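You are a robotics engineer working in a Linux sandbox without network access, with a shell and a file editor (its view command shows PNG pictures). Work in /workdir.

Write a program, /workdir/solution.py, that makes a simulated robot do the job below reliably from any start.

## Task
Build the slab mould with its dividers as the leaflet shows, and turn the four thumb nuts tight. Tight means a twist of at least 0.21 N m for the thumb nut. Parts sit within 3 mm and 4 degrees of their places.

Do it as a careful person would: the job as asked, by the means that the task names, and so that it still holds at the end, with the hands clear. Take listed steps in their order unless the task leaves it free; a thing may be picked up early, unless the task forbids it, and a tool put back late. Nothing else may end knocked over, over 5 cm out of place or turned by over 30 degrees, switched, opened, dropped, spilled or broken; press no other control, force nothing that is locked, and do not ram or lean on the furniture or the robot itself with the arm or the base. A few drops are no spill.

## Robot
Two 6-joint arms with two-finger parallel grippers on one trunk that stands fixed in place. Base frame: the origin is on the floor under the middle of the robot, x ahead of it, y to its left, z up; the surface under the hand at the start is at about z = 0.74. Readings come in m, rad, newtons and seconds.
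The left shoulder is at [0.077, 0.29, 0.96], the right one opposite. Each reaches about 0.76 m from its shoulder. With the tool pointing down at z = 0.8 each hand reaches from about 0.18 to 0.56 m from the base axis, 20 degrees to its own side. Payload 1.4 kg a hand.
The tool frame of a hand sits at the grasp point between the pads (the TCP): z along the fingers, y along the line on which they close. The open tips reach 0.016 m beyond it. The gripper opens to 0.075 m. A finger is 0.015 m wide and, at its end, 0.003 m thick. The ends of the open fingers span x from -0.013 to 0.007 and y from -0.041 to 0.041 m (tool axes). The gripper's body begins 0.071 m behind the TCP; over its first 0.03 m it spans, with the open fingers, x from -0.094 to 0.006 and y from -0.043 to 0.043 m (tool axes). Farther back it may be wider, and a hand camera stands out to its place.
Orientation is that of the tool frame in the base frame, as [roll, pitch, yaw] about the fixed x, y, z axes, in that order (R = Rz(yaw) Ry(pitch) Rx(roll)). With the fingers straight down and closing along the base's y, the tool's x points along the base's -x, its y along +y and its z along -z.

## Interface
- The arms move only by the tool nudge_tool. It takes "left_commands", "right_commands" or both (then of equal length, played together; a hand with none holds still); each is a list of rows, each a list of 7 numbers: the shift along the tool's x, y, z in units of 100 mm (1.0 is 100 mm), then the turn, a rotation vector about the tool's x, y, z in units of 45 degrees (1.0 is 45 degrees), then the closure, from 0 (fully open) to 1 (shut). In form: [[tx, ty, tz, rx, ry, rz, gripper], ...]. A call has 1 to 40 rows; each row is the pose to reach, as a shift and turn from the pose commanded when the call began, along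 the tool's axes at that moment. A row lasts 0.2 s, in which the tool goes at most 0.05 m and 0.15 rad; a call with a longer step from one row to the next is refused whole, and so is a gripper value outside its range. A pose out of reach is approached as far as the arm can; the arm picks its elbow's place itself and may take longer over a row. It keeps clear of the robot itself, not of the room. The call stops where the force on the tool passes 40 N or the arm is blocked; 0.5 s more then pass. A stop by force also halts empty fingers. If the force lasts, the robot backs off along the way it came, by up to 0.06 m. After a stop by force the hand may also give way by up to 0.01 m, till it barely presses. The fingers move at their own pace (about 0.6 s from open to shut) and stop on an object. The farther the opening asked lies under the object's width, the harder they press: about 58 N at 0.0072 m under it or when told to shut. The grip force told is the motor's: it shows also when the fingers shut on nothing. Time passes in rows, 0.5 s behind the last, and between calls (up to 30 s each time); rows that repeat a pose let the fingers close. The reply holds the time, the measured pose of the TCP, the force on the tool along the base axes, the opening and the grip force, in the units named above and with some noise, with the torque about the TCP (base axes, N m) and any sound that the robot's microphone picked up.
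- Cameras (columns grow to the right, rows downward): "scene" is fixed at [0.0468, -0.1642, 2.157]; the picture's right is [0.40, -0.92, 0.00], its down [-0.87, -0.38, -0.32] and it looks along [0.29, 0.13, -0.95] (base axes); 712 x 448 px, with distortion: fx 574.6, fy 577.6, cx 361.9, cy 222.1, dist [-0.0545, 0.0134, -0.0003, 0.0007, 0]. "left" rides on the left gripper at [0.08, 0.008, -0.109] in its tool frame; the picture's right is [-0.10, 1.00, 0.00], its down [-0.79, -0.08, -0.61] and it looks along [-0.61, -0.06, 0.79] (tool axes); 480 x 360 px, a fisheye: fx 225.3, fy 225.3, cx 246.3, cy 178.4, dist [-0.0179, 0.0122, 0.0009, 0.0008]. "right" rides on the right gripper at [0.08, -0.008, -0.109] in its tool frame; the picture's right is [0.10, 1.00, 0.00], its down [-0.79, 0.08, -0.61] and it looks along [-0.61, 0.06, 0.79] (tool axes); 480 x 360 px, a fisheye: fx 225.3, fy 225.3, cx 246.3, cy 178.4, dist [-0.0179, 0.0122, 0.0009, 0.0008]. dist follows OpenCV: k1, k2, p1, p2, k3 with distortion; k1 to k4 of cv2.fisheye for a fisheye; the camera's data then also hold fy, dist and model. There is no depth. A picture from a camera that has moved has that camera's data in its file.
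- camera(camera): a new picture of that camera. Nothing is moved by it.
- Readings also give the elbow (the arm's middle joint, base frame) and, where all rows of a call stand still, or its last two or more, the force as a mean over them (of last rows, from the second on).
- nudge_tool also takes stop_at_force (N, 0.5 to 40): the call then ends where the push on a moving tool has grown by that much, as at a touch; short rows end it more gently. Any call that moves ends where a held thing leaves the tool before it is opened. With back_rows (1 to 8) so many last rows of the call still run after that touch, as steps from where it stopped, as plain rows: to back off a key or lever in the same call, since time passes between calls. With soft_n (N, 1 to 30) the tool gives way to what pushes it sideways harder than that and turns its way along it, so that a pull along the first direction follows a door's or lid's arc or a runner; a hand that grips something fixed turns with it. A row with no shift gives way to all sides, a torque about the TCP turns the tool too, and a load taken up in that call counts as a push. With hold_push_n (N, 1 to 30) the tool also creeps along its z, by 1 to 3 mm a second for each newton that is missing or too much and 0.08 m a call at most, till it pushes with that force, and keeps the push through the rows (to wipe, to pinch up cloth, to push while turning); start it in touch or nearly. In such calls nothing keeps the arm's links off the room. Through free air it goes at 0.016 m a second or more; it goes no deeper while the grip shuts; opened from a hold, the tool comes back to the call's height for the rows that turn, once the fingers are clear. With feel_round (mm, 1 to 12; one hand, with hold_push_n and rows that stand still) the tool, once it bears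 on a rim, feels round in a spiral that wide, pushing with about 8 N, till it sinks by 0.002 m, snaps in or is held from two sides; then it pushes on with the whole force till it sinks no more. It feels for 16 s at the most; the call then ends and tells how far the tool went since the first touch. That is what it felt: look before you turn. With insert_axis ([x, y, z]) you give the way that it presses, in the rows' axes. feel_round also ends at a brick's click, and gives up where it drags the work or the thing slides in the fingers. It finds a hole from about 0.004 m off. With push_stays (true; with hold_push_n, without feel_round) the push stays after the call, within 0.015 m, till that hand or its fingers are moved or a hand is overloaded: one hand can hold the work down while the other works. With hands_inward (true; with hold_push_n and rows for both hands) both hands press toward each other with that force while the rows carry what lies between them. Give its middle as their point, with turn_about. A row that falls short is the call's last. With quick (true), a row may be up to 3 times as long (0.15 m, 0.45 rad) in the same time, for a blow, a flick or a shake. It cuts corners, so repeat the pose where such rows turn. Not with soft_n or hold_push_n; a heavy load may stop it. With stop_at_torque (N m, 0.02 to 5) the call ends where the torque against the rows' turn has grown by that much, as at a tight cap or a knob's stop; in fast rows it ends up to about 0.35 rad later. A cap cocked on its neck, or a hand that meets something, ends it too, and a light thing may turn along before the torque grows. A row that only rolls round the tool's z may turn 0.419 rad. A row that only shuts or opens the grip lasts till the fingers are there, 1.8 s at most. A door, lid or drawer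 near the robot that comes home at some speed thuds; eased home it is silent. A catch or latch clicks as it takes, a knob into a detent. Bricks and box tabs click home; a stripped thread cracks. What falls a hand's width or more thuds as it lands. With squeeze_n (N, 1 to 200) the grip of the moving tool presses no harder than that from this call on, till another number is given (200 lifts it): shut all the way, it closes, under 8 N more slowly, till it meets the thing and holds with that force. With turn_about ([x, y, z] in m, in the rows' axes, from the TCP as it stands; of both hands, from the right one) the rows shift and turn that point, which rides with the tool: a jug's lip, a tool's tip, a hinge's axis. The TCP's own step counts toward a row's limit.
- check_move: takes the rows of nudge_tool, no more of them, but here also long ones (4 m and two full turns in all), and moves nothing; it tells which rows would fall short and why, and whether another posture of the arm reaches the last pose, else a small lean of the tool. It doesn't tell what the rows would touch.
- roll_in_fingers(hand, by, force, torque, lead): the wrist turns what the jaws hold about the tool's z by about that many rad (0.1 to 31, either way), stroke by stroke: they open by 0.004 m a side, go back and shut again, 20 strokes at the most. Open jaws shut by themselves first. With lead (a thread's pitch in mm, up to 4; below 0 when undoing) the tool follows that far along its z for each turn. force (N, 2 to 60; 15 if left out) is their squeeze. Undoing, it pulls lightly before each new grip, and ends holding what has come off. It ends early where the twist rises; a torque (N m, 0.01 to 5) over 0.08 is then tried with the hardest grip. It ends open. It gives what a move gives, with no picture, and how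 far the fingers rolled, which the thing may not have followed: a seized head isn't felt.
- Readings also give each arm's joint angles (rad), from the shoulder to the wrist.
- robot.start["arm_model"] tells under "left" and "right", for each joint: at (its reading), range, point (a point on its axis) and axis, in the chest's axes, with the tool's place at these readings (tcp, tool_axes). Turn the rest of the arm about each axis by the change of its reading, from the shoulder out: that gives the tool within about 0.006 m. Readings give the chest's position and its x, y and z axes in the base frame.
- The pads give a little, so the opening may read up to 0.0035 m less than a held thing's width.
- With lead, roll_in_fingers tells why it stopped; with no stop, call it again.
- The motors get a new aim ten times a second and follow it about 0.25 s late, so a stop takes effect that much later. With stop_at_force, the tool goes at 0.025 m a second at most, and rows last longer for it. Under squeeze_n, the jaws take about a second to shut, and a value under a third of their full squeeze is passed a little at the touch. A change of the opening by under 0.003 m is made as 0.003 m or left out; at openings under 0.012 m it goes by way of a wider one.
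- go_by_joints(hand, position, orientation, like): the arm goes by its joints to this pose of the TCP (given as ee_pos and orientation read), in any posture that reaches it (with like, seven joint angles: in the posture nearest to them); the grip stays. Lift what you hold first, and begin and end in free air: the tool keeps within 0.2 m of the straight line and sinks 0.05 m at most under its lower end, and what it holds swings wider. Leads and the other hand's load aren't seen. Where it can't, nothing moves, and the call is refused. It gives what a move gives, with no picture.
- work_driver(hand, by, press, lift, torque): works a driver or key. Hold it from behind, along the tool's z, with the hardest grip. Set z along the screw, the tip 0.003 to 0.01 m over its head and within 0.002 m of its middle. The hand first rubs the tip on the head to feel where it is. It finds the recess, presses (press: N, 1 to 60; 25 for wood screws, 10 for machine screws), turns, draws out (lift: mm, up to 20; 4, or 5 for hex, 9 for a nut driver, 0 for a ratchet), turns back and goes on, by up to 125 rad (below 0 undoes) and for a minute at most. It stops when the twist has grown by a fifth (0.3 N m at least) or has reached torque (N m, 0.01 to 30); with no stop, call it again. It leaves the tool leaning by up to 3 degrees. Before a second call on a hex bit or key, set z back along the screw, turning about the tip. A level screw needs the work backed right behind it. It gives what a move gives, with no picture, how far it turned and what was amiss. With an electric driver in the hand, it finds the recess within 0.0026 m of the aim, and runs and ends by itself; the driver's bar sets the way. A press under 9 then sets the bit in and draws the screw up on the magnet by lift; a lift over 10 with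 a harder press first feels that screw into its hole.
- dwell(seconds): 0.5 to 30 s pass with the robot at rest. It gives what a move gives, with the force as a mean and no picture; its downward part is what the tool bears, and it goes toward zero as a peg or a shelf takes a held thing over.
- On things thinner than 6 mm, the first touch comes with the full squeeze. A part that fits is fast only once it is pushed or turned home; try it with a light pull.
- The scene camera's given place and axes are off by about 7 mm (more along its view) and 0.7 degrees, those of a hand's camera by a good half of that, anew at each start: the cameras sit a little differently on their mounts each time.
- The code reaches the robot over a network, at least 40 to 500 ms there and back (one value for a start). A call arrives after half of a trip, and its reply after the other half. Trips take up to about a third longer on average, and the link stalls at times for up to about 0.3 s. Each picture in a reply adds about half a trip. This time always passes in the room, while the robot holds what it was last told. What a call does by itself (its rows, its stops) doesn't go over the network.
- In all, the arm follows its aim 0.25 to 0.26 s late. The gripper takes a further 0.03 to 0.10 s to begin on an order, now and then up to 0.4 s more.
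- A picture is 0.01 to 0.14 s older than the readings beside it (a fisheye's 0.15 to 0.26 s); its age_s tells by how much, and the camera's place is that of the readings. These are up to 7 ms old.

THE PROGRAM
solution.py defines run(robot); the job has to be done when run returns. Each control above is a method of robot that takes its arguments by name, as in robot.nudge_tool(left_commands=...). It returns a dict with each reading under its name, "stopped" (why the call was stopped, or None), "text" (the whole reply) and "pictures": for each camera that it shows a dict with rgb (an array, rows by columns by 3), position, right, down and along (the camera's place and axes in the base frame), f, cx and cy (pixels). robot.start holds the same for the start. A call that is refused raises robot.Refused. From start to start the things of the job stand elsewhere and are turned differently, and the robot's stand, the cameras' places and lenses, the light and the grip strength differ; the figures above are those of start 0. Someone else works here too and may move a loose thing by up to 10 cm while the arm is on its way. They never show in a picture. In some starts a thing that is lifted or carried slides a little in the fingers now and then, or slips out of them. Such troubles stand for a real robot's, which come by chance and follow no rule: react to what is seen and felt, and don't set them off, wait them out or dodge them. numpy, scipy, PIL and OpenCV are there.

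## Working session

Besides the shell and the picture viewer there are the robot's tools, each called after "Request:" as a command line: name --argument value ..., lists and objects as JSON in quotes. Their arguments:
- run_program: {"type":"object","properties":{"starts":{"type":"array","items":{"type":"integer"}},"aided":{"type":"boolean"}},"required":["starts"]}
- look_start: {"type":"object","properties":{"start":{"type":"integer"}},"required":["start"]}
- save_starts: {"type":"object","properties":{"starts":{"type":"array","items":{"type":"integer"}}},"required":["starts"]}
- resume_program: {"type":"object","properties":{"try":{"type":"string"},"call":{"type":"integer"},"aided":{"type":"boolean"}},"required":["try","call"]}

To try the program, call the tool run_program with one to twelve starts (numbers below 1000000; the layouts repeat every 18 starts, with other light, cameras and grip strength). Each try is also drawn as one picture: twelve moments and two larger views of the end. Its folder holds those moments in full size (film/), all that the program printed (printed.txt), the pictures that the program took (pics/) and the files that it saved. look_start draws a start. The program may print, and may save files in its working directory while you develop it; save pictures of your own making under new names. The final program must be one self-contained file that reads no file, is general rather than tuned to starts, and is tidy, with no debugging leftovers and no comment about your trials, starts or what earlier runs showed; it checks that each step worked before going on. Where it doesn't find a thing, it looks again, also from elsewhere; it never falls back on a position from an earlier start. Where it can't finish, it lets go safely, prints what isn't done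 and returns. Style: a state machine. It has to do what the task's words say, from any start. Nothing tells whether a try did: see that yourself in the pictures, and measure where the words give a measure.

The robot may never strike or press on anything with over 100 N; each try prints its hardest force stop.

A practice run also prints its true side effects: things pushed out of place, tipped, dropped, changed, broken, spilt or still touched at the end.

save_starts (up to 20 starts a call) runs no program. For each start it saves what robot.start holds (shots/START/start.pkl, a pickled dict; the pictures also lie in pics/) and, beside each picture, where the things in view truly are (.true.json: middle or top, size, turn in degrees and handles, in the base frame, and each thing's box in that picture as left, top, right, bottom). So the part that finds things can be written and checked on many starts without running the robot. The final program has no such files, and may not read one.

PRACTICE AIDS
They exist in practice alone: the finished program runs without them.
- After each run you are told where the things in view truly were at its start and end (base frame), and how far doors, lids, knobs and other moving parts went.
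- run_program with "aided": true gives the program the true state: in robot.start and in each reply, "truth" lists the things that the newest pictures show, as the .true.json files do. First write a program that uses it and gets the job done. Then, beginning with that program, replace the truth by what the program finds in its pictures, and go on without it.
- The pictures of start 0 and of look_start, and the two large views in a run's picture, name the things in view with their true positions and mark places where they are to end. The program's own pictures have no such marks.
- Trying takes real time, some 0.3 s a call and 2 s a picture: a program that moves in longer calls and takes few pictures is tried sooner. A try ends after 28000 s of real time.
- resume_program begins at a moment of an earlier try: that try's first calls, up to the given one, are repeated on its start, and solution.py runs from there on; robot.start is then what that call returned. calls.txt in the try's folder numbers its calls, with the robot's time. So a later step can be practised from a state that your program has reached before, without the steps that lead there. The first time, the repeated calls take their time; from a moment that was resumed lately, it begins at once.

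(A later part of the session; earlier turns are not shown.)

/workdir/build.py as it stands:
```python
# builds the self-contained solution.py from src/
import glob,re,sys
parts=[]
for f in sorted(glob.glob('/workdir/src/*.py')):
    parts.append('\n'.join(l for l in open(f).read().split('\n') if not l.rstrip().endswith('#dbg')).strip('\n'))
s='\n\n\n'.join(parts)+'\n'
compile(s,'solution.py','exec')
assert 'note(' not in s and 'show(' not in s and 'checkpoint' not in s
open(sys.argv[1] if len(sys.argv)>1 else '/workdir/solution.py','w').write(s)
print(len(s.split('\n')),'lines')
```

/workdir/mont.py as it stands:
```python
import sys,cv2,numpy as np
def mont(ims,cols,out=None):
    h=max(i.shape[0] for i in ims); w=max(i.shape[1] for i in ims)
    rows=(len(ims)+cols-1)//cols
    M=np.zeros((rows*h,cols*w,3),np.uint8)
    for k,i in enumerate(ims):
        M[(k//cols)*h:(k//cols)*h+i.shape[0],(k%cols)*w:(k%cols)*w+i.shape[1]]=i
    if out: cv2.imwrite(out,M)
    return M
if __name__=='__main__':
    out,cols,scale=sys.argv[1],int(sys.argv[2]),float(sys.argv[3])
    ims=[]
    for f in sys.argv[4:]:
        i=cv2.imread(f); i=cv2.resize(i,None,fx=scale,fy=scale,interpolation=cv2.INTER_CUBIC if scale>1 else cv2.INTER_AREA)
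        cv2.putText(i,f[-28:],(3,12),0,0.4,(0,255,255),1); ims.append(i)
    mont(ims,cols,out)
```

View /workdir/v/a.png

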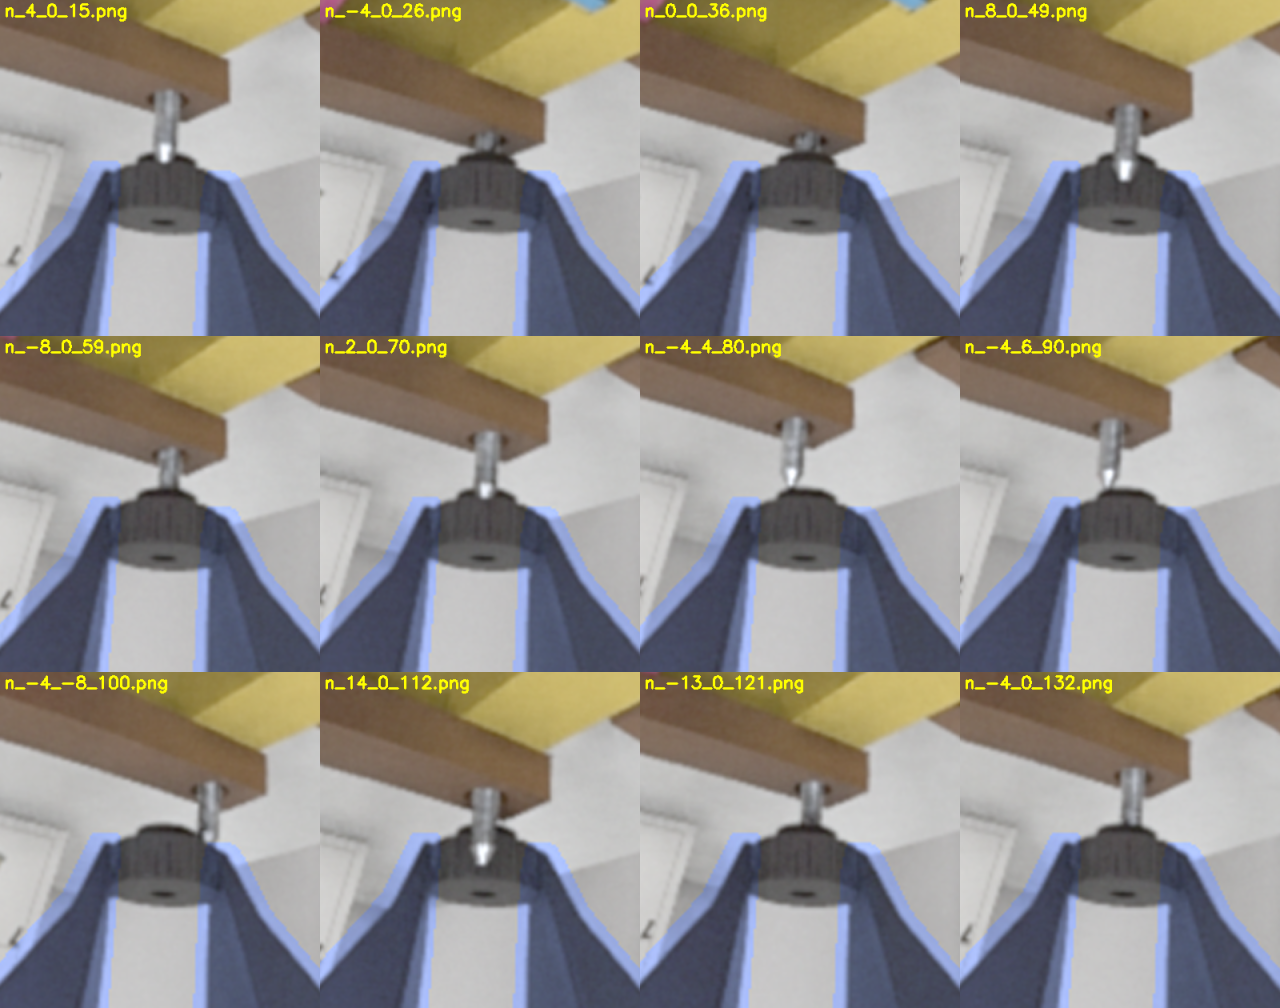

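```bash
cd /workdir && python3 build.py && diff good_039.py solution.py; python3 -c "import solution"
```

```text
2522 lines
1842a1843,1844
> # From try to try: which end of a wall dips in first, and how much farther from the camera a nut is aimed.
> VARIATIONS = ((1, 0.0), (-1, -4 * MM), (1, 4 * MM))
2097c2099
<     def insert(self, arm, seat, end):
---
>     def insert(self, arm, seat, end, farther):
2115,2116c2117,2120
<         if shape in (END_WALL, BAR, NUT):
<             entered = self.thread(arm, over, entry)
---
>         if shape is NUT:
>             entered = self.start_nut(arm, over, entry, farther)
>         elif shape in (END_WALL, BAR):
>             entered = self.thread(arm, over, entry) and self.press_home(arm, over(0), cameras)
2118,2120c2122
<             entered = self.slot(arm, over, entry, cameras)
<         if entered and shape is not NUT:
<             entered = self.press_home(arm, over(0), cameras)
---
>             entered = self.slot(arm, over, entry, cameras) and self.press_home(arm, over(0), cameras)
2133a2136,2148
>     def start_nut(self, arm, over, entry, farther):
>         """Sets a nut on its stud and looks whether it has sunk to the thread, as it cannot with its hub beside the stud."""
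>         nut, on_thread = arm.held, (THREAD_START - NUT_SEAT) * MM
>         shift = slide(unit((nut.world() - arm.camera.world())[:3, 3] * [1, 1, 0]), farther)
>         if not self.thread(arm, lambda height: shift @ over(height), entry):
>             return False
>         short = self.misfit(nut, over(on_thread))[0, 2]
>         if short > 1.5 * MM:
>             self.lower(arm, raised(nut.world(), -short), force=9, stride=0.002)
>         self.behold([nut, self.base], [arm])
>         off = self.misfit(nut, over(on_thread))[0]
>         return off[2] < 3 * MM and norm(off[:2]) < 8 * MM
> 
2433c2448
<         if any(self.insert(arm, self.seat, end) for end in (1, -1, 1)):
---
>         if any(self.insert(arm, self.seat, *variation) for variation in VARIATIONS):
```

Request:
run_program --starts '[228,230,231,232,233,234]'

```text
start 228: the program ran to its end; ended at 1662 s after 916 calls; force stops 0; side effects: none; picture: runs/044_start228/film.png
truly, at the start (base frame, m): slab mould base middle [0.507, -0.114, 0.784], turned -90.0 degrees; grooved end wall middle [0.556, 0.137, 0.762], turned -83.0 degrees; side wall middle [0.416, -0.377, 0.768], turned -91.0 degrees; long divider middle [0.506, -0.378, 0.768], turned -91.0 degrees; clamp bar middle [0.639, -0.104, 0.746], turned -89.0 degrees; grooved end wall middle [0.653, 0.136, 0.762], turned -100.0 degrees; side wall middle [0.461, -0.377, 0.768], turned -91.0 degrees; long divider middle [0.551, -0.378, 0.768], turned -91.0 degrees; clamp bar middle [0.678, -0.1, 0.746], turned -90.0 degrees; short divider middle [0.424, 0.216, 0.768], turned 0.0 degrees; short divider middle [0.424, 0.176, 0.768], turned 0.0 degrees; short divider middle [0.424, 0.136, 0.768], turned 0.0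 degrees; short divider middle [0.424, 0.096, 0.768], turned 0.0 degrees; thumb nut middle [0.365, -0.075, 0.748], turned -151.0 degrees; thumb nut middle [0.333, -0.14, 0.748], turned -12.0 degrees; thumb nut middle [0.346, -0.203, 0.748], turned -23.0 degrees
truly, at the end (base frame, m): slab mould base middle [0.399, -0.077, 0.784], turned -90.0 degrees; grooved end wall middle [0.398, 0.033, 0.778], turned 0.0 degrees; side wall middle [0.324, -0.076, 0.778], turned 90.0 degrees; long divider middle [0.374, -0.078, 0.778], turned 90.0 degrees; clamp bar middle [0.473, -0.076, 0.807], turned -90.0 degrees; grooved end wall middle [0.399, -0.187, 0.778], turned -180.0 degrees; side wall middle [0.473, -0.076, 0.778], turned 90.0 degrees; long divider middle [0.422, -0.077, 0.778], turned -90.0 degrees; clamp bar middle [0.325, -0.076, 0.807], turned -90.0 degrees; short divider middle [0.399, -0.017, 0.778], turned 0.0 degrees; short divider middle [0.399, -0.057, 0.778], turned 0.0 degrees; short divider middle [0.399, -0.097, 0.778], turned 0.0 degrees; short divider middle [0.399, -0.137, 0.778], turned 0.0 degrees; thumb nut middle [0.473, -0.188, 0.821], turned 97.0 degrees; thumb nut middle [0.325, 0.035, 0.821], turned 55.0 degrees; thumb nut middle [0.325, -0.189, 0.821], turned 66.0 degrees
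The mould is built and its four thumb nuts are tight.
Twist felt on the thumb nuts, in N m: [0.47, 0.49, 0.5, 0.45]

start 230: the program ran to its end; ended at 1877 s after 915 calls; force stops 0; side effects: none; picture: runs/044_start230/film.png
truly, at the start (base frame, m): slab mould base middle [0.495, -0.05, 0.784], turned -90.0 degrees; grooved end wall middle [0.554, 0.188, 0.762], turned -88.0 degrees; side wall middle [0.493, -0.356, 0.768], turned -70.0 degrees; long divider middle [0.577, -0.325, 0.768], turned -70.0 degrees; clamp bar middle [0.632, -0.052, 0.746], turned -89.0 degrees; grooved end wall middle [0.625, 0.205, 0.762], turned -93.0 degrees; side wall middle [0.535, -0.34, 0.768], turned -70.0 degrees; long divider middle [0.619, -0.309, 0.768], turned -70.0 degrees; clamp bar middle [0.678, -0.05, 0.746], turned -90.0 degrees; short divider middle [0.409, 0.256, 0.768], turned -2.0 degrees; short divider middle [0.407, 0.216, 0.768], turned -2.0 degrees; short divider middle [0.406, 0.176, 0.768], turned -2.0 degrees; short divider middle [0.404, 0.136, 0.768], turned -2.0 degrees; thumb nut middle [0.352, -0.005, 0.748], turned 8.0 degrees; thumb nut middle [0.424, -0.356, 0.748], turned -90.0 degrees; thumb nut middle [0.355, 0.082, 0.748], turned -147.0 degrees
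truly, at the end (base frame, m): slab mould base middle [0.395, -0.04, 0.784], turned -88.0 degrees; grooved end wall middle [0.392, 0.07, 0.778], turned 2.0 degrees; side wall middle [0.322, -0.041, 0.778], turned 92.0 degrees; long divider middle [0.372, -0.04, 0.778], turned -88.0 degrees; clamp bar middle [0.469, -0.037, 0.807], turned -88.0 degrees; grooved end wall middle [0.399, -0.15, 0.778], turned -178.0 degrees; side wall middle [0.47, -0.036, 0.778], turned 92.0 degrees; long divider middle [0.42, -0.038, 0.778], turned 92.0 degrees; clamp bar middle [0.321, -0.041, 0.807], turned -88.0 degrees; short divider middle [0.394, 0.021, 0.778], turned 2.0 degrees; short divider middle [0.395, -0.019, 0.778], turned 2.0 degrees; short divider middle [0.396, -0.059, 0.778], turned 2.0 degrees; short divider middle [0.398, -0.099, 0.778], turned 2.0 degrees; thumb nut middle [0.465, 0.075, 0.821], turned -157.0 degrees; thumb nut middle [0.473, -0.149, 0.821], turned -80.0 degrees; thumb nut middle [0.325, -0.154, 0.821], turned 63.0 degrees
pick: the end wall has slipped out of the left hand
The mould is built and its four thumb nuts are tight.
Twist felt on the thumb nuts, in N m: [0.46, 0.48, 0.46, 0.45]

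start 231: the program ran to its end; ended at 1938 s after 987 calls; force stops 0; side effects: none; picture: runs/044_start231/film.png
truly, at the start (base frame, m): slab mould base middle [0.545, -0.1, 0.784], turned -90.0 degrees; grooved end wall middle [0.631, 0.147, 0.762], turned -92.0 degrees; side wall middle [0.476, -0.402, 0.768], turned -92.0 degrees; long divider middle [0.566, -0.405, 0.768], turned -92.0 degrees; clamp bar middle [0.67, -0.117, 0.746], turned -88.0 degrees; grooved end wall middle [0.68, 0.128, 0.762], turned -88.0 degrees; side wall middle [0.521, -0.404, 0.768], turned -92.0 degrees; long divider middle [0.611, -0.406, 0.768], turned -92.0 degrees; clamp bar middle [0.728, -0.1, 0.746], turned -90.0 degrees; short divider middle [0.488, 0.21, 0.768], turned -10.0 degrees; short divider middle [0.481, 0.17, 0.768], turned -10.0 degrees; short divider middle [0.475, 0.131, 0.768], turned -10.0 degrees; short divider middle [0.468, 0.091, 0.768], turned -10.0 degrees; thumb nut middle [0.396, -0.247, 0.748], turned -7.0 degrees; thumb nut middle [0.412, 0.003, 0.748], turned -48.0 degrees; thumb nut middle [0.424, -0.304, 0.748], turned -162.0 degrees
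truly, at the end (base frame, m): slab mould base middle [0.464, -0.083, 0.784], turned -91.0 degrees; grooved end wall middle [0.467, 0.026, 0.778], turned -1.0 degrees; side wall middle [0.39, -0.081, 0.778], turned 89.0 degrees; long divider middle [0.441, -0.084, 0.778], turned 89.0 degrees; clamp bar middle [0.539, -0.084, 0.807], turned -91.0 degrees; grooved end wall middle [0.462, -0.193, 0.778], turned 179.0 degrees; side wall middle [0.539, -0.086, 0.778], turned -91.0 degrees; long divider middle [0.489, -0.085, 0.778], turned 89.0 degrees; clamp bar middle [0.39, -0.081, 0.807], turned -91.0 degrees; short divider middle [0.466, -0.024, 0.778], turned -1.0 degrees; short divider middle [0.466, -0.064, 0.778], turned -1.0 degrees; short divider middle [0.465, -0.104, 0.778], turned -2.0 degrees; short divider middle [0.464, -0.144, 0.778], turned -1.0 degrees; thumb nut middle [0.387, -0.194, 0.821], turned 39.0 degrees; thumb nut middle [0.541, 0.027, 0.821], turned -85.0 degrees; thumb nut middle [0.393, 0.03, 0.821], turned -152.0 degrees
pick: the thumb nut is not where it was
The mould is built and its four thumb nuts are tight.
Twist felt on the thumb nuts, in N m: [0.5, 0.47, 0.49, 0.55]

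start 232: the program ran to its end; ended at 1871 s after 866 calls; force stops 0; side effects: none; picture: runs/044_start232/film.png
truly, at the start (base frame, m): slab mould base middle [0.508, -0.114, 0.784], turned -90.0 degrees; grooved end wall middle [0.541, 0.129, 0.762], turned -105.0 degrees; side wall middle [0.49, -0.405, 0.768], turned -78.0 degrees; long divider middle [0.578, -0.386, 0.768], turned -78.0 degrees; clamp bar middle [0.639, -0.115, 0.746], turned -89.0 degrees; grooved end wall middle [0.641, 0.153, 0.762], turned -101.0 degrees; side wall middle [0.534, -0.396, 0.768], turned -78.0 degrees; long divider middle [0.622, -0.377, 0.768], turned -78.0 degrees; clamp bar middle [0.678, -0.1, 0.746], turned -90.0 degrees; short divider middle [0.387, 0.192, 0.768], turned 4.0 degrees; short divider middle [0.389, 0.153, 0.768], turned 4.0 degrees; short divider middle [0.392, 0.113, 0.768], turned 4.0 degrees; short divider middle [0.394, 0.073, 0.768], turned 4.0 degrees; thumb nut middle [0.371, -0.193, 0.748], turned 92.0 degrees; thumb nut middle [0.336, -0.322, 0.748], turned 73.0 degrees; thumb nut middle [0.36, -0.267, 0.748], turned 8.0 degrees
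truly, at the end (base frame, m): slab mould base middle [0.395, -0.156, 0.784], turned -90.0 degrees; grooved end wall middle [0.394, -0.046, 0.778], turned 0.0 degrees; side wall middle [0.32, -0.155, 0.778], turned 90.0 degrees; long divider middle [0.37, -0.155, 0.778], turned 90.0 degrees; clamp bar middle [0.469, -0.155, 0.807], turned -90.0 degrees; grooved end wall middle [0.394, -0.265, 0.778], turned 180.0 degrees; side wall middle [0.469, -0.156, 0.778], turned 90.0 degrees; long divider middle [0.418, -0.155, 0.778], turned 90.0 degrees; clamp bar middle [0.321, -0.155, 0.807], turned -90.0 degrees; short divider middle [0.394, -0.095, 0.778], turned 0.0 degrees; short divider middle [0.395, -0.135, 0.778], turned 0.0 degrees; short divider middle [0.394, -0.175, 0.778], turned 0.0 degrees; short divider middle [0.394, -0.215, 0.778], turned 0.0 degrees; thumb nut middle [0.469, -0.268, 0.821], turned 102.0 degrees; thumb nut middle [0.321, -0.044, 0.821], turned 143.0 degrees; thumb nut middle [0.469, -0.044, 0.821], turned 35.0 degrees
The mould is built and its four thumb nuts are tight.
Twist felt on the thumb nuts, in N m: [0.46, 0.46, 0.46, 0.45]

start 233: the program ran to its end; ended at 1717 s after 980 calls; force stops 0; side effects: none; picture: runs/044_start233/film.png
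truly, at the start (base frame, m): slab mould base middle [0.553, -0.043, 0.784], turned -88.0 degrees; grooved end wall middle [0.578, 0.195, 0.762], turned -94.0 degrees; side wall middle [0.503, -0.349, 0.768], turned -74.0 degrees; long divider middle [0.589, -0.324, 0.768], turned -74.0 degrees; clamp bar middle [0.68, -0.05, 0.746], turned -90.0 degrees; grooved end wall middle [0.69, 0.187, 0.762], turned -89.0 degrees; side wall middle [0.546, -0.337, 0.768], turned -74.0 degrees; long divider middle [0.632, -0.312, 0.768], turned -74.0 degrees; clamp bar middle [0.717, -0.11, 0.746], turned 91.0 degrees; short divider middle [0.447, 0.272, 0.768], turned 3.0 degrees; short divider middle [0.449, 0.232, 0.768], turned 3.0 degrees; short divider middle [0.451, 0.192, 0.768], turned 3.0 degrees; short divider middle [0.452, 0.152, 0.768], turned 3.0 degrees; thumb nut middle [0.38, -0.108, 0.748], turned 148.0 degrees; thumb nut middle [0.417, 0.051, 0.748], turned -64.0 degrees; thumb nut middle [0.374, -0.233, 0.748], turned 159.0 degrees
truly, at the end (base frame, m): slab mould base middle [0.444, -0.043, 0.784], turned -89.0 degrees; grooved end wall middle [0.441, 0.067, 0.778], turned 1.0 degrees; side wall middle [0.369, -0.045, 0.778], turned 91.0 degrees; long divider middle [0.419, -0.044, 0.778], turned 91.0 degrees; clamp bar middle [0.518, -0.041, 0.807], turned -89.0 degrees; grooved end wall middle [0.446, -0.153, 0.778], turned -179.0 degrees; side wall middle [0.517, -0.041, 0.778], turned 91.0 degrees; long divider middle [0.467, -0.043, 0.778], turned 91.0 degrees; clamp bar middle [0.371, -0.044, 0.807], turned 91.0 degrees; short divider middle [0.442, 0.017, 0.778], turned 1.0 degrees; short divider middle [0.443, -0.023, 0.778], turned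 1.0 degrees; short divider middle [0.444, -0.063, 0.778], turned 1.0 degrees; short divider middle [0.444, -0.103, 0.778], turned 1.0 degrees; thumb nut middle [0.372, -0.157, 0.821], turned 82.0 degrees; thumb nut middle [0.52, -0.154, 0.821], turned -164.0 degrees; thumb nut middle [0.367, 0.067, 0.821], turned 173.0 degrees
fit: the thumb nut does not go in
The mould is built and its four thumb nuts are tight.
Twist felt on the thumb nuts, in N m: [0.47, 0.47, 0.46, 0.47]

start 234: the program ran to its end; ended at 1420 s after 828 calls; force stops 0; side effects: none; picture: runs/044_start234/film.png
truly, at the start (base frame, m): slab mould base middle [0.457, -0.002, 0.784], turned -90.0 degrees; grooved end wall middle [0.522, 0.196, 0.762], turned 170.0 degrees; side wall middle [0.437, -0.3, 0.768], turned -69.0 degrees; long divider middle [0.52, -0.267, 0.768], turned -69.0 degrees; clamp bar middle [0.591, -0.007, 0.746], turned -89.0 degrees; grooved end wall middle [0.57, 0.3, 0.762], turned -179.0 degrees; side wall middle [0.479, -0.284, 0.768], turned -69.0 degrees; long divider middle [0.562, -0.251, 0.768], turned -69.0 degrees; clamp bar middle [0.628, 0.0, 0.746], turned -90.0 degrees; short divider middle [0.353, 0.296, 0.768], turned -7.0 degrees; short divider middle [0.348, 0.256, 0.768], turned -7.0 degrees; short divider middle [0.344, 0.216, 0.768], turned -7.0 degrees; short divider middle [0.339, 0.177, 0.768], turned -7.0 degrees; thumb nut middle [0.279, -0.025, 0.748], turned -43.0 degrees; thumb nut middle [0.304, -0.233, 0.748], turned -83.0 degrees; thumb nut middle [0.248, -0.136, 0.748], turned -173.0 degrees
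truly, at the end (base frame, m): slab mould base middle [0.415, -0.002, 0.784], turned -90.0 degrees; grooved end wall middle [0.415, -0.112, 0.778], turned -180.0 degrees; side wall middle [0.34, -0.003, 0.778], turned 90.0 degrees; long divider middle [0.438, -0.003, 0.778], turned 90.0 degrees; clamp bar middle [0.489, -0.001, 0.807], turned -89.0 degrees; grooved end wall middle [0.414, 0.108, 0.778], turned 0.0 degrees; side wall middle [0.488, -0.001, 0.778], turned 90.0 degrees; long divider middle [0.39, -0.003, 0.778], turned -90.0 degrees; clamp bar middle [0.341, -0.002, 0.807], turned -90.0 degrees; short divider middle [0.414, 0.057, 0.778], turned 0.0 degrees; short divider middle [0.414, 0.016, 0.778], turned 0.0 degrees; short divider middle [0.414, -0.023, 0.778], turned 0.0 degrees; short divider middle [0.414, -0.064, 0.778], turned 0.0 degrees; thumb nut middle [0.34, 0.109, 0.821], turned 26.0 degrees; thumb nut middle [0.341, -0.115, 0.821], turned -91.0 degrees; thumb nut middle [0.488, 0.11, 0.821], turned -164.0 degrees
pick: the end wall faces the other way
The mould is built and its four thumb nuts are tight.
Twist felt on the thumb nuts, in N m: [0.47, 0.51, 0.49, 0.47]
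```

```bash
cd /workdir && cp solution.py good_044.py && ls && cat meas.py && cat ends.py && wc -l solution.py
```

```text
K.pkl
__pycache__
build.py
cal0.pkl
cal1.pkl
cal2.pkl
cam.py
cases
cases.sh
dev.py
dims.py
donors.pkl
dry.sh
ed.py
ends.py
fake.py
ft.py
good_034.py
good_039.py
good_044.py
lay.py
lg.sh
lib.py
meas.py
mont.py
old
pairs.pkl
pics
plot.py
probe.py
probe2.py
rk.py
runs
shots
solution.py
src
src_bak_0245
src_bak_0340
src_bak_0555
src_bak_0830
src_bak_1310
src_v1
src_v2
start0
stub.py
syn.py
t1.py
t10.py
t11.py
t12.py
t13.py
t14.py
t15.py
t16.py
t17.py
t18.py
t19.py
t2.py
t20.py
t21.py
t22.py
t23.py
t24.py
t25.py
t26.py
t27.py
t28.py
t29.py
t3.py
t30.py
t31.py
t32.py
t33.py
t34.py
t35.py
t36.py
t37.py
t4.py
t40.py
t41.py
t42.py
t43.py
t44.py
t45.py
t46.py
t47.py
t48.py
t49.py
t5.py
t50.py
t51.py
t52.py
t53.py
t54.py
t55.py
t56.py
t57.py
t58.py
t59.py
t6.py
t60.py
t61.py
t62.py
t63.py
t64.py
t64h.py
t65.py
t66.py
t7.py
t8.py
t9.py
tex.py
tr.py
tri.py
tt.py
v
# rows: start, then per part: kind x y z yaw (mm, deg) as told at the end of a try
import sys,numpy as np
SE={'E':[(109.5,0,778),(-109.5,0,778)],'S':[(0,74,778),(0,-74,778)],'L':[(0,24,778),(0,-24,778)],'B':[(0,74,807),(0,-74,807)],
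    'D':[(x,0,778) for x in (60,20,-20,-60)],'N':[(x,y,821) for x in (-112,112) for y in (-74,74)]}
ORDER='bESLBESLBDDDDNNN'
for line in sys.stdin:
    if not line.strip(): continue
    name,rest=line.split(':'); v=np.array([[float(x) for x in p.split()] for p in rest.split(';')]); b=v[0]; best=None
    for d in np.linspace(-0.5,0.5,11):   # the base's turn is told in whole degrees
        a=np.radians(b[3]+d); R=np.array([[np.cos(a),np.sin(a)],[-np.sin(a),np.cos(a)]]); e=[];t=[];used=set()
        for k,p in zip(ORDER[1:],v[1:]):
            loc=np.r_[R@(p[:2]-b[:2]),p[2]]; ds=np.linalg.norm(np.array(SE[k])-loc,axis=1); i=ds.argmin(); used.add((k,i)); e.append(ds[i])
            dy=p[3]-b[3]
            if k=='E': t.append(abs((dy-(-90 if loc[0]>0 else 90)+180)%360-180))
            elif k!='N': t.append(abs((dy-(90 if k=='D' else 0)+90)%180-90))
        if best is None or max(e)<best[0]: best=(max(e),max(t),len(used))
    print(name,'worst offset %.1f mm, worst turn %.0f deg, distinct seats %d/15'%best)
import sys,glob,cv2,numpy as np
from mont import mont
ims=[]
for run in sys.argv[1:]:
    im=cv2.imread(sorted(glob.glob(f'runs/{run}/film/*.png'))[-1]); f=im.astype(float)+8
    pink=cv2.blur(((f[...,2]>1.7*f[...,1])&(f[...,0]>1.05*f[...,1])).astype('f4'),(51,51))*cv2.blur(((f[...,0]>1.5*f[...,2])).astype('f4'),(51,51))
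    y,x=np.unravel_index(pink.argmax(),pink.shape); c=cv2.getRectSubPix(im,(200,170),(float(x),float(y)))
    c=cv2.resize(((c/max(np.percentile(c,98),1)).clip(0,1)**0.65*255).astype('u1'),None,fx=3,fy=3,interpolation=cv2.INTER_CUBIC)
    cv2.putText(c,run,(5,22),0,0.7,(0,255,255),2); ims.append(c)
cv2.imwrite('v/a.png',mont(ims,2))
2521 solution.py
```

```bash
cd /workdir && export OMP_NUM_THREADS=1 OPENBLAS_NUM_THREADS=1 && python3 meas.py <<'E'
228: 399 -77 784 -90; 398 33 778 0; 324 -76 778 90; 374 -78 778 90; 473 -76 807 -90; 399 -187 778 -180; 473 -76 778 90; 422 -77 778 -90; 325 -76 807 -90; 399 -17 778 0; 399 -57 778 0; 399 -97 778 0; 399 -137 778 0; 473 -188 821 97; 325 35 821 55; 325 -189 821 66
230: 395 -40 784 -88; 392 70 778 2; 322 -41 778 92; 372 -40 778 -88; 469 -37 807 -88; 399 -150 778 -178; 470 -36 778 92; 420 -38 778 92; 321 -41 807 -88; 394 21 778 2; 395 -19 778 2; 396 -59 778 2; 398 -99 778 2; 465 75 821 -157; 473 -149 821 -80; 325 -154 821 63
231: 464 -83 784 -91; 467 26 778 -1; 390 -81 778 89; 441 -84 778 89; 539 -84 807 -91; 462 -193 778 179; 539 -86 778 -91; 489 -85 778 89; 390 -81 807 -91; 466 -24 778 -1; 466 -64 778 -1; 465 -104 778 -2; 464 -144 778 -1; 387 -194 821 39; 541 27 821 -85; 393 30 821 -152
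232: 395 -156 784 -90; 394 -46 778 0; 320 -155 778 90; 370 -155 778 90; 469 -155 807 -90; 394 -265 778 180; 469 -156 778 90; 418 -155 778 90; 321 -155 807 -90; 394 -95 778 0; 395 -135 778 0; 394 -175 778 0; 394 -215 778 0; 469 -268 821 102; 321 -44 821 143; 469 -44 821 35
233: 444 -43 784 -89; 441 67 778 1; 369 -45 778 91; 419 -44 778 91; 518 -41 807 -89; 446 -153 778 -179; 517 -41 778 91; 467 -43 778 91; 371 -44 807 91; 442 17 778 1; 443 -23 778 1; 444 -63 778 1; 444 -103 778 1; 372 -157 821 82; 520 -154 821 -164; 367 67 821 173
234: 415 -2 784 -90; 415 -112 778 -180; 340 -3 778 90; 438 -3 778 90; 489 -1 807 -89; 414 108 778 0; 488 -1 778 90; 390 -3 778 -90; 341 -2 807 -90; 414 57 778 0; 414 16 778 0; 414 -23 778 0; 414 -64 778 0; 340 109 821 26; 341 -115 821 -91; 488 110 821 -164
E
ls runs | tail -20; python3 ends.py 044_start228 044_start230 044_start231 044_start232 044_start233 044_start234
```

```text
228 worst offset 1.4 mm, worst turn 0 deg, distinct seats 15/15
230 worst offset 1.8 mm, worst turn 0 deg, distinct seats 15/15
231 worst offset 1.8 mm, worst turn 1 deg, distinct seats 15/15
232 worst offset 1.4 mm, worst turn 0 deg, distinct seats 15/15
233 worst offset 1.2 mm, worst turn 0 deg, distinct seats 15/15
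234 worst offset 2.2 mm, worst turn 1 deg, distinct seats 15/15
039_start219
039_start220
039_start221
039_start222
039_start223
040_start224
040_start225
040_start226
040_start227
040_start228
040_start229
041_start228
042_start228
043_start228
044_start228
044_start230
044_start231
044_start232
044_start233
044_start234
```

View /workdir/v/a.png

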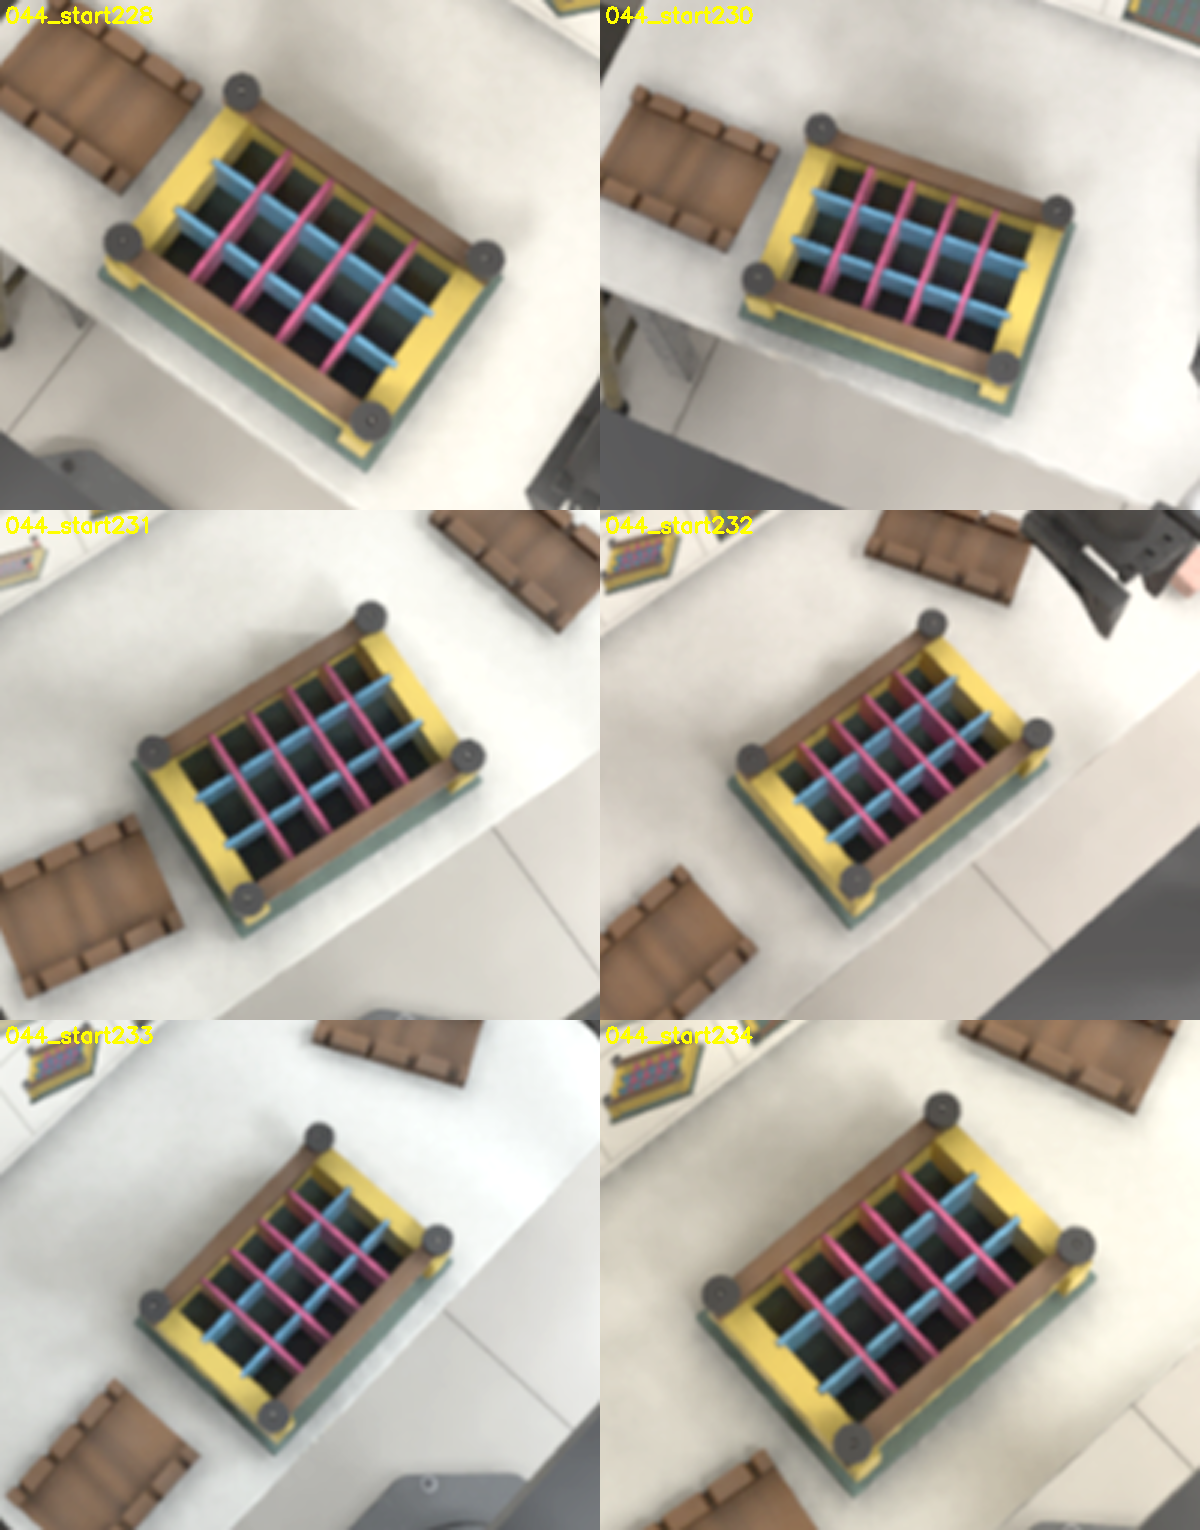

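```bash
cd /workdir && cat runs/044_start233/printed.txt | head -60; grep -n "def start_nut" -A75 solution.py; ls runs/044_start233/pics | wc -l
```

```text
fit: the thumb nut does not go in
The mould is built and its four thumb nuts are tight.
Twist felt on the thumb nuts, in N m: [0.47, 0.47, 0.46, 0.47]
2136:    def start_nut(self, arm, over, entry, farther):
2137-        """Sets a nut on its stud and looks whether it has sunk to the thread, as it cannot with its hub beside the stud."""
2138-        nut, on_thread = arm.held, (THREAD_START - NUT_SEAT) * MM
2139-        shift = slide(unit((nut.world() - arm.camera.world())[:3, 3] * [1, 1, 0]), farther)
2140-        if not self.thread(arm, lambda height: shift @ over(height), entry):
2141-            return False
2142-        short = self.misfit(nut, over(on_thread))[0, 2]
2143-        if short > 1.5 * MM:
2144-            self.lower(arm, raised(nut.world(), -short), force=9, stride=0.002)
2145-        self.behold([nut, self.base], [arm])
2146-        off = self.misfit(nut, over(on_thread))[0]
2147-        return off[2] < 3 * MM and norm(off[:2]) < 8 * MM
2148-
2149-    def slot(self, arm, over, entry, cameras):
2150-        """Starts a wall or divider: one end dips in and is pushed against its stop, which lets the other end follow."""
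2151-        self.bring(arm, over(entry + DIP + 0.002, -0.002, DIP))
2152-        if self.lower(arm, over(entry - 0.001, -0.002, DIP), force=9, stride=0.003) > 0.005:
2153-            return False
2154-        self.bring(arm, over(entry - 0.001, 0.003, DIP))
2155-        self.lower(arm, over(entry - 0.01, 0.0015), force=9, stride=0.002, turn=0.015)
2156-        self.behold([arm.held], cameras, 3)
2157-        return self.misfit(arm.held, over(0))[:, 2].max() < entry - 0.003
2158-
2159-    def press_home(self, arm, pose, cameras):
2160-        """Lowers a part that has been started all the way; where it sticks, the hand eases off and looks."""
2161-        for _ in range(3):
2162-            self.relax([arm])
2163-            short = self.lower(arm, raised(pose, -0.002)) - 0.002
2164-            if short > 0.0015:
2165-                self.behold([arm.held], cameras, 3)
2166-            if self.misfit(arm.held, pose)[:, 2].max() < SEATED:
2167-                return True
2168-        return False
2169-
2170-    # ------------------------------------------------------------ the thumb nuts
2171-
2172-    def twist_felt(self, arm):
2173-        return self.reply[arm.hand + "_ft_torque"][2]
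2174-
2175-    def reach_for_nut(self, nut):
2176-        """Brings an open hand round a nut on its stud; returns the arm and the postures of a stroke."""
2177-        arm, stroke = self.choose_strokes(nut)
2178-        arm.opening = NUT_OPENING
2179-        if norm(arm.T[:2, 3] - nut.world()[:2, 3]) < 0.02:
2180-            self.rise(arm, 0.02)
2181-        self.make_way(arm, *(self.base.world() @ stroke[::6]))
2182-        self.come_down(arm, nut, inv(nut.T) @ stroke[0], NUT_OPENING, 0.025)
2183-        return arm, self.base.world() @ stroke
2184-
2185-    def roll(self, arm, poses, **options):
2186-        return self.follow({arm: arm.posture(poses)}, stride=0.02, turn=0.36, quick=True, **options)
2187-
2188-    def roll_back(self, arm, stroke, reached):
2189-        """Turns the open hand back to the start of the stroke, well clear of the bar on its way."""
2190-        self.roll(arm, raised(stroke[reached::-1], 0.007 * ramp(np.arange(reached, -1, -1), 0, 16)))
2191-
2192-    def grip_nut(self, arm, nut, squeeze):
2193-        self.grip([arm], 0, squeeze)
2194-        if abs(arm.width - thickness(NUT)) > 4 * MM:
2195-            self.missing.append(nut)
2196-            raise Trouble("the thumb nut is not between the fingers")
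2197-
2198-    def screw_down(self, nut):
2199-        """Runs the nut down with a light grip, then tightens it with a firm one; returns the twist that it took."""
2200-        arm, stroke = self.reach_for_nut(nut)
2201-        turned = 0
2202-        while turned < 9 * 2 * np.pi:
2203-            self.grip_nut(arm, nut, 14)
2204-            cut = self.roll(arm, raised(stroke, -1.5 * MM), stop_at_torque=0.12)
2205-            reached = np.argmin(norm(arm.posture(stroke) - arm.q))
2206-            turned += reached * 5 * DEG
2207-            felt = self.twist_felt(arm)
2208-            self.grip([arm], NUT_OPENING)
2209-            self.roll_back(arm, stroke, reached)
2210-            if cut or felt > 0.15:
2211-                felt = self.tighten(arm, nut, stroke)
458
```

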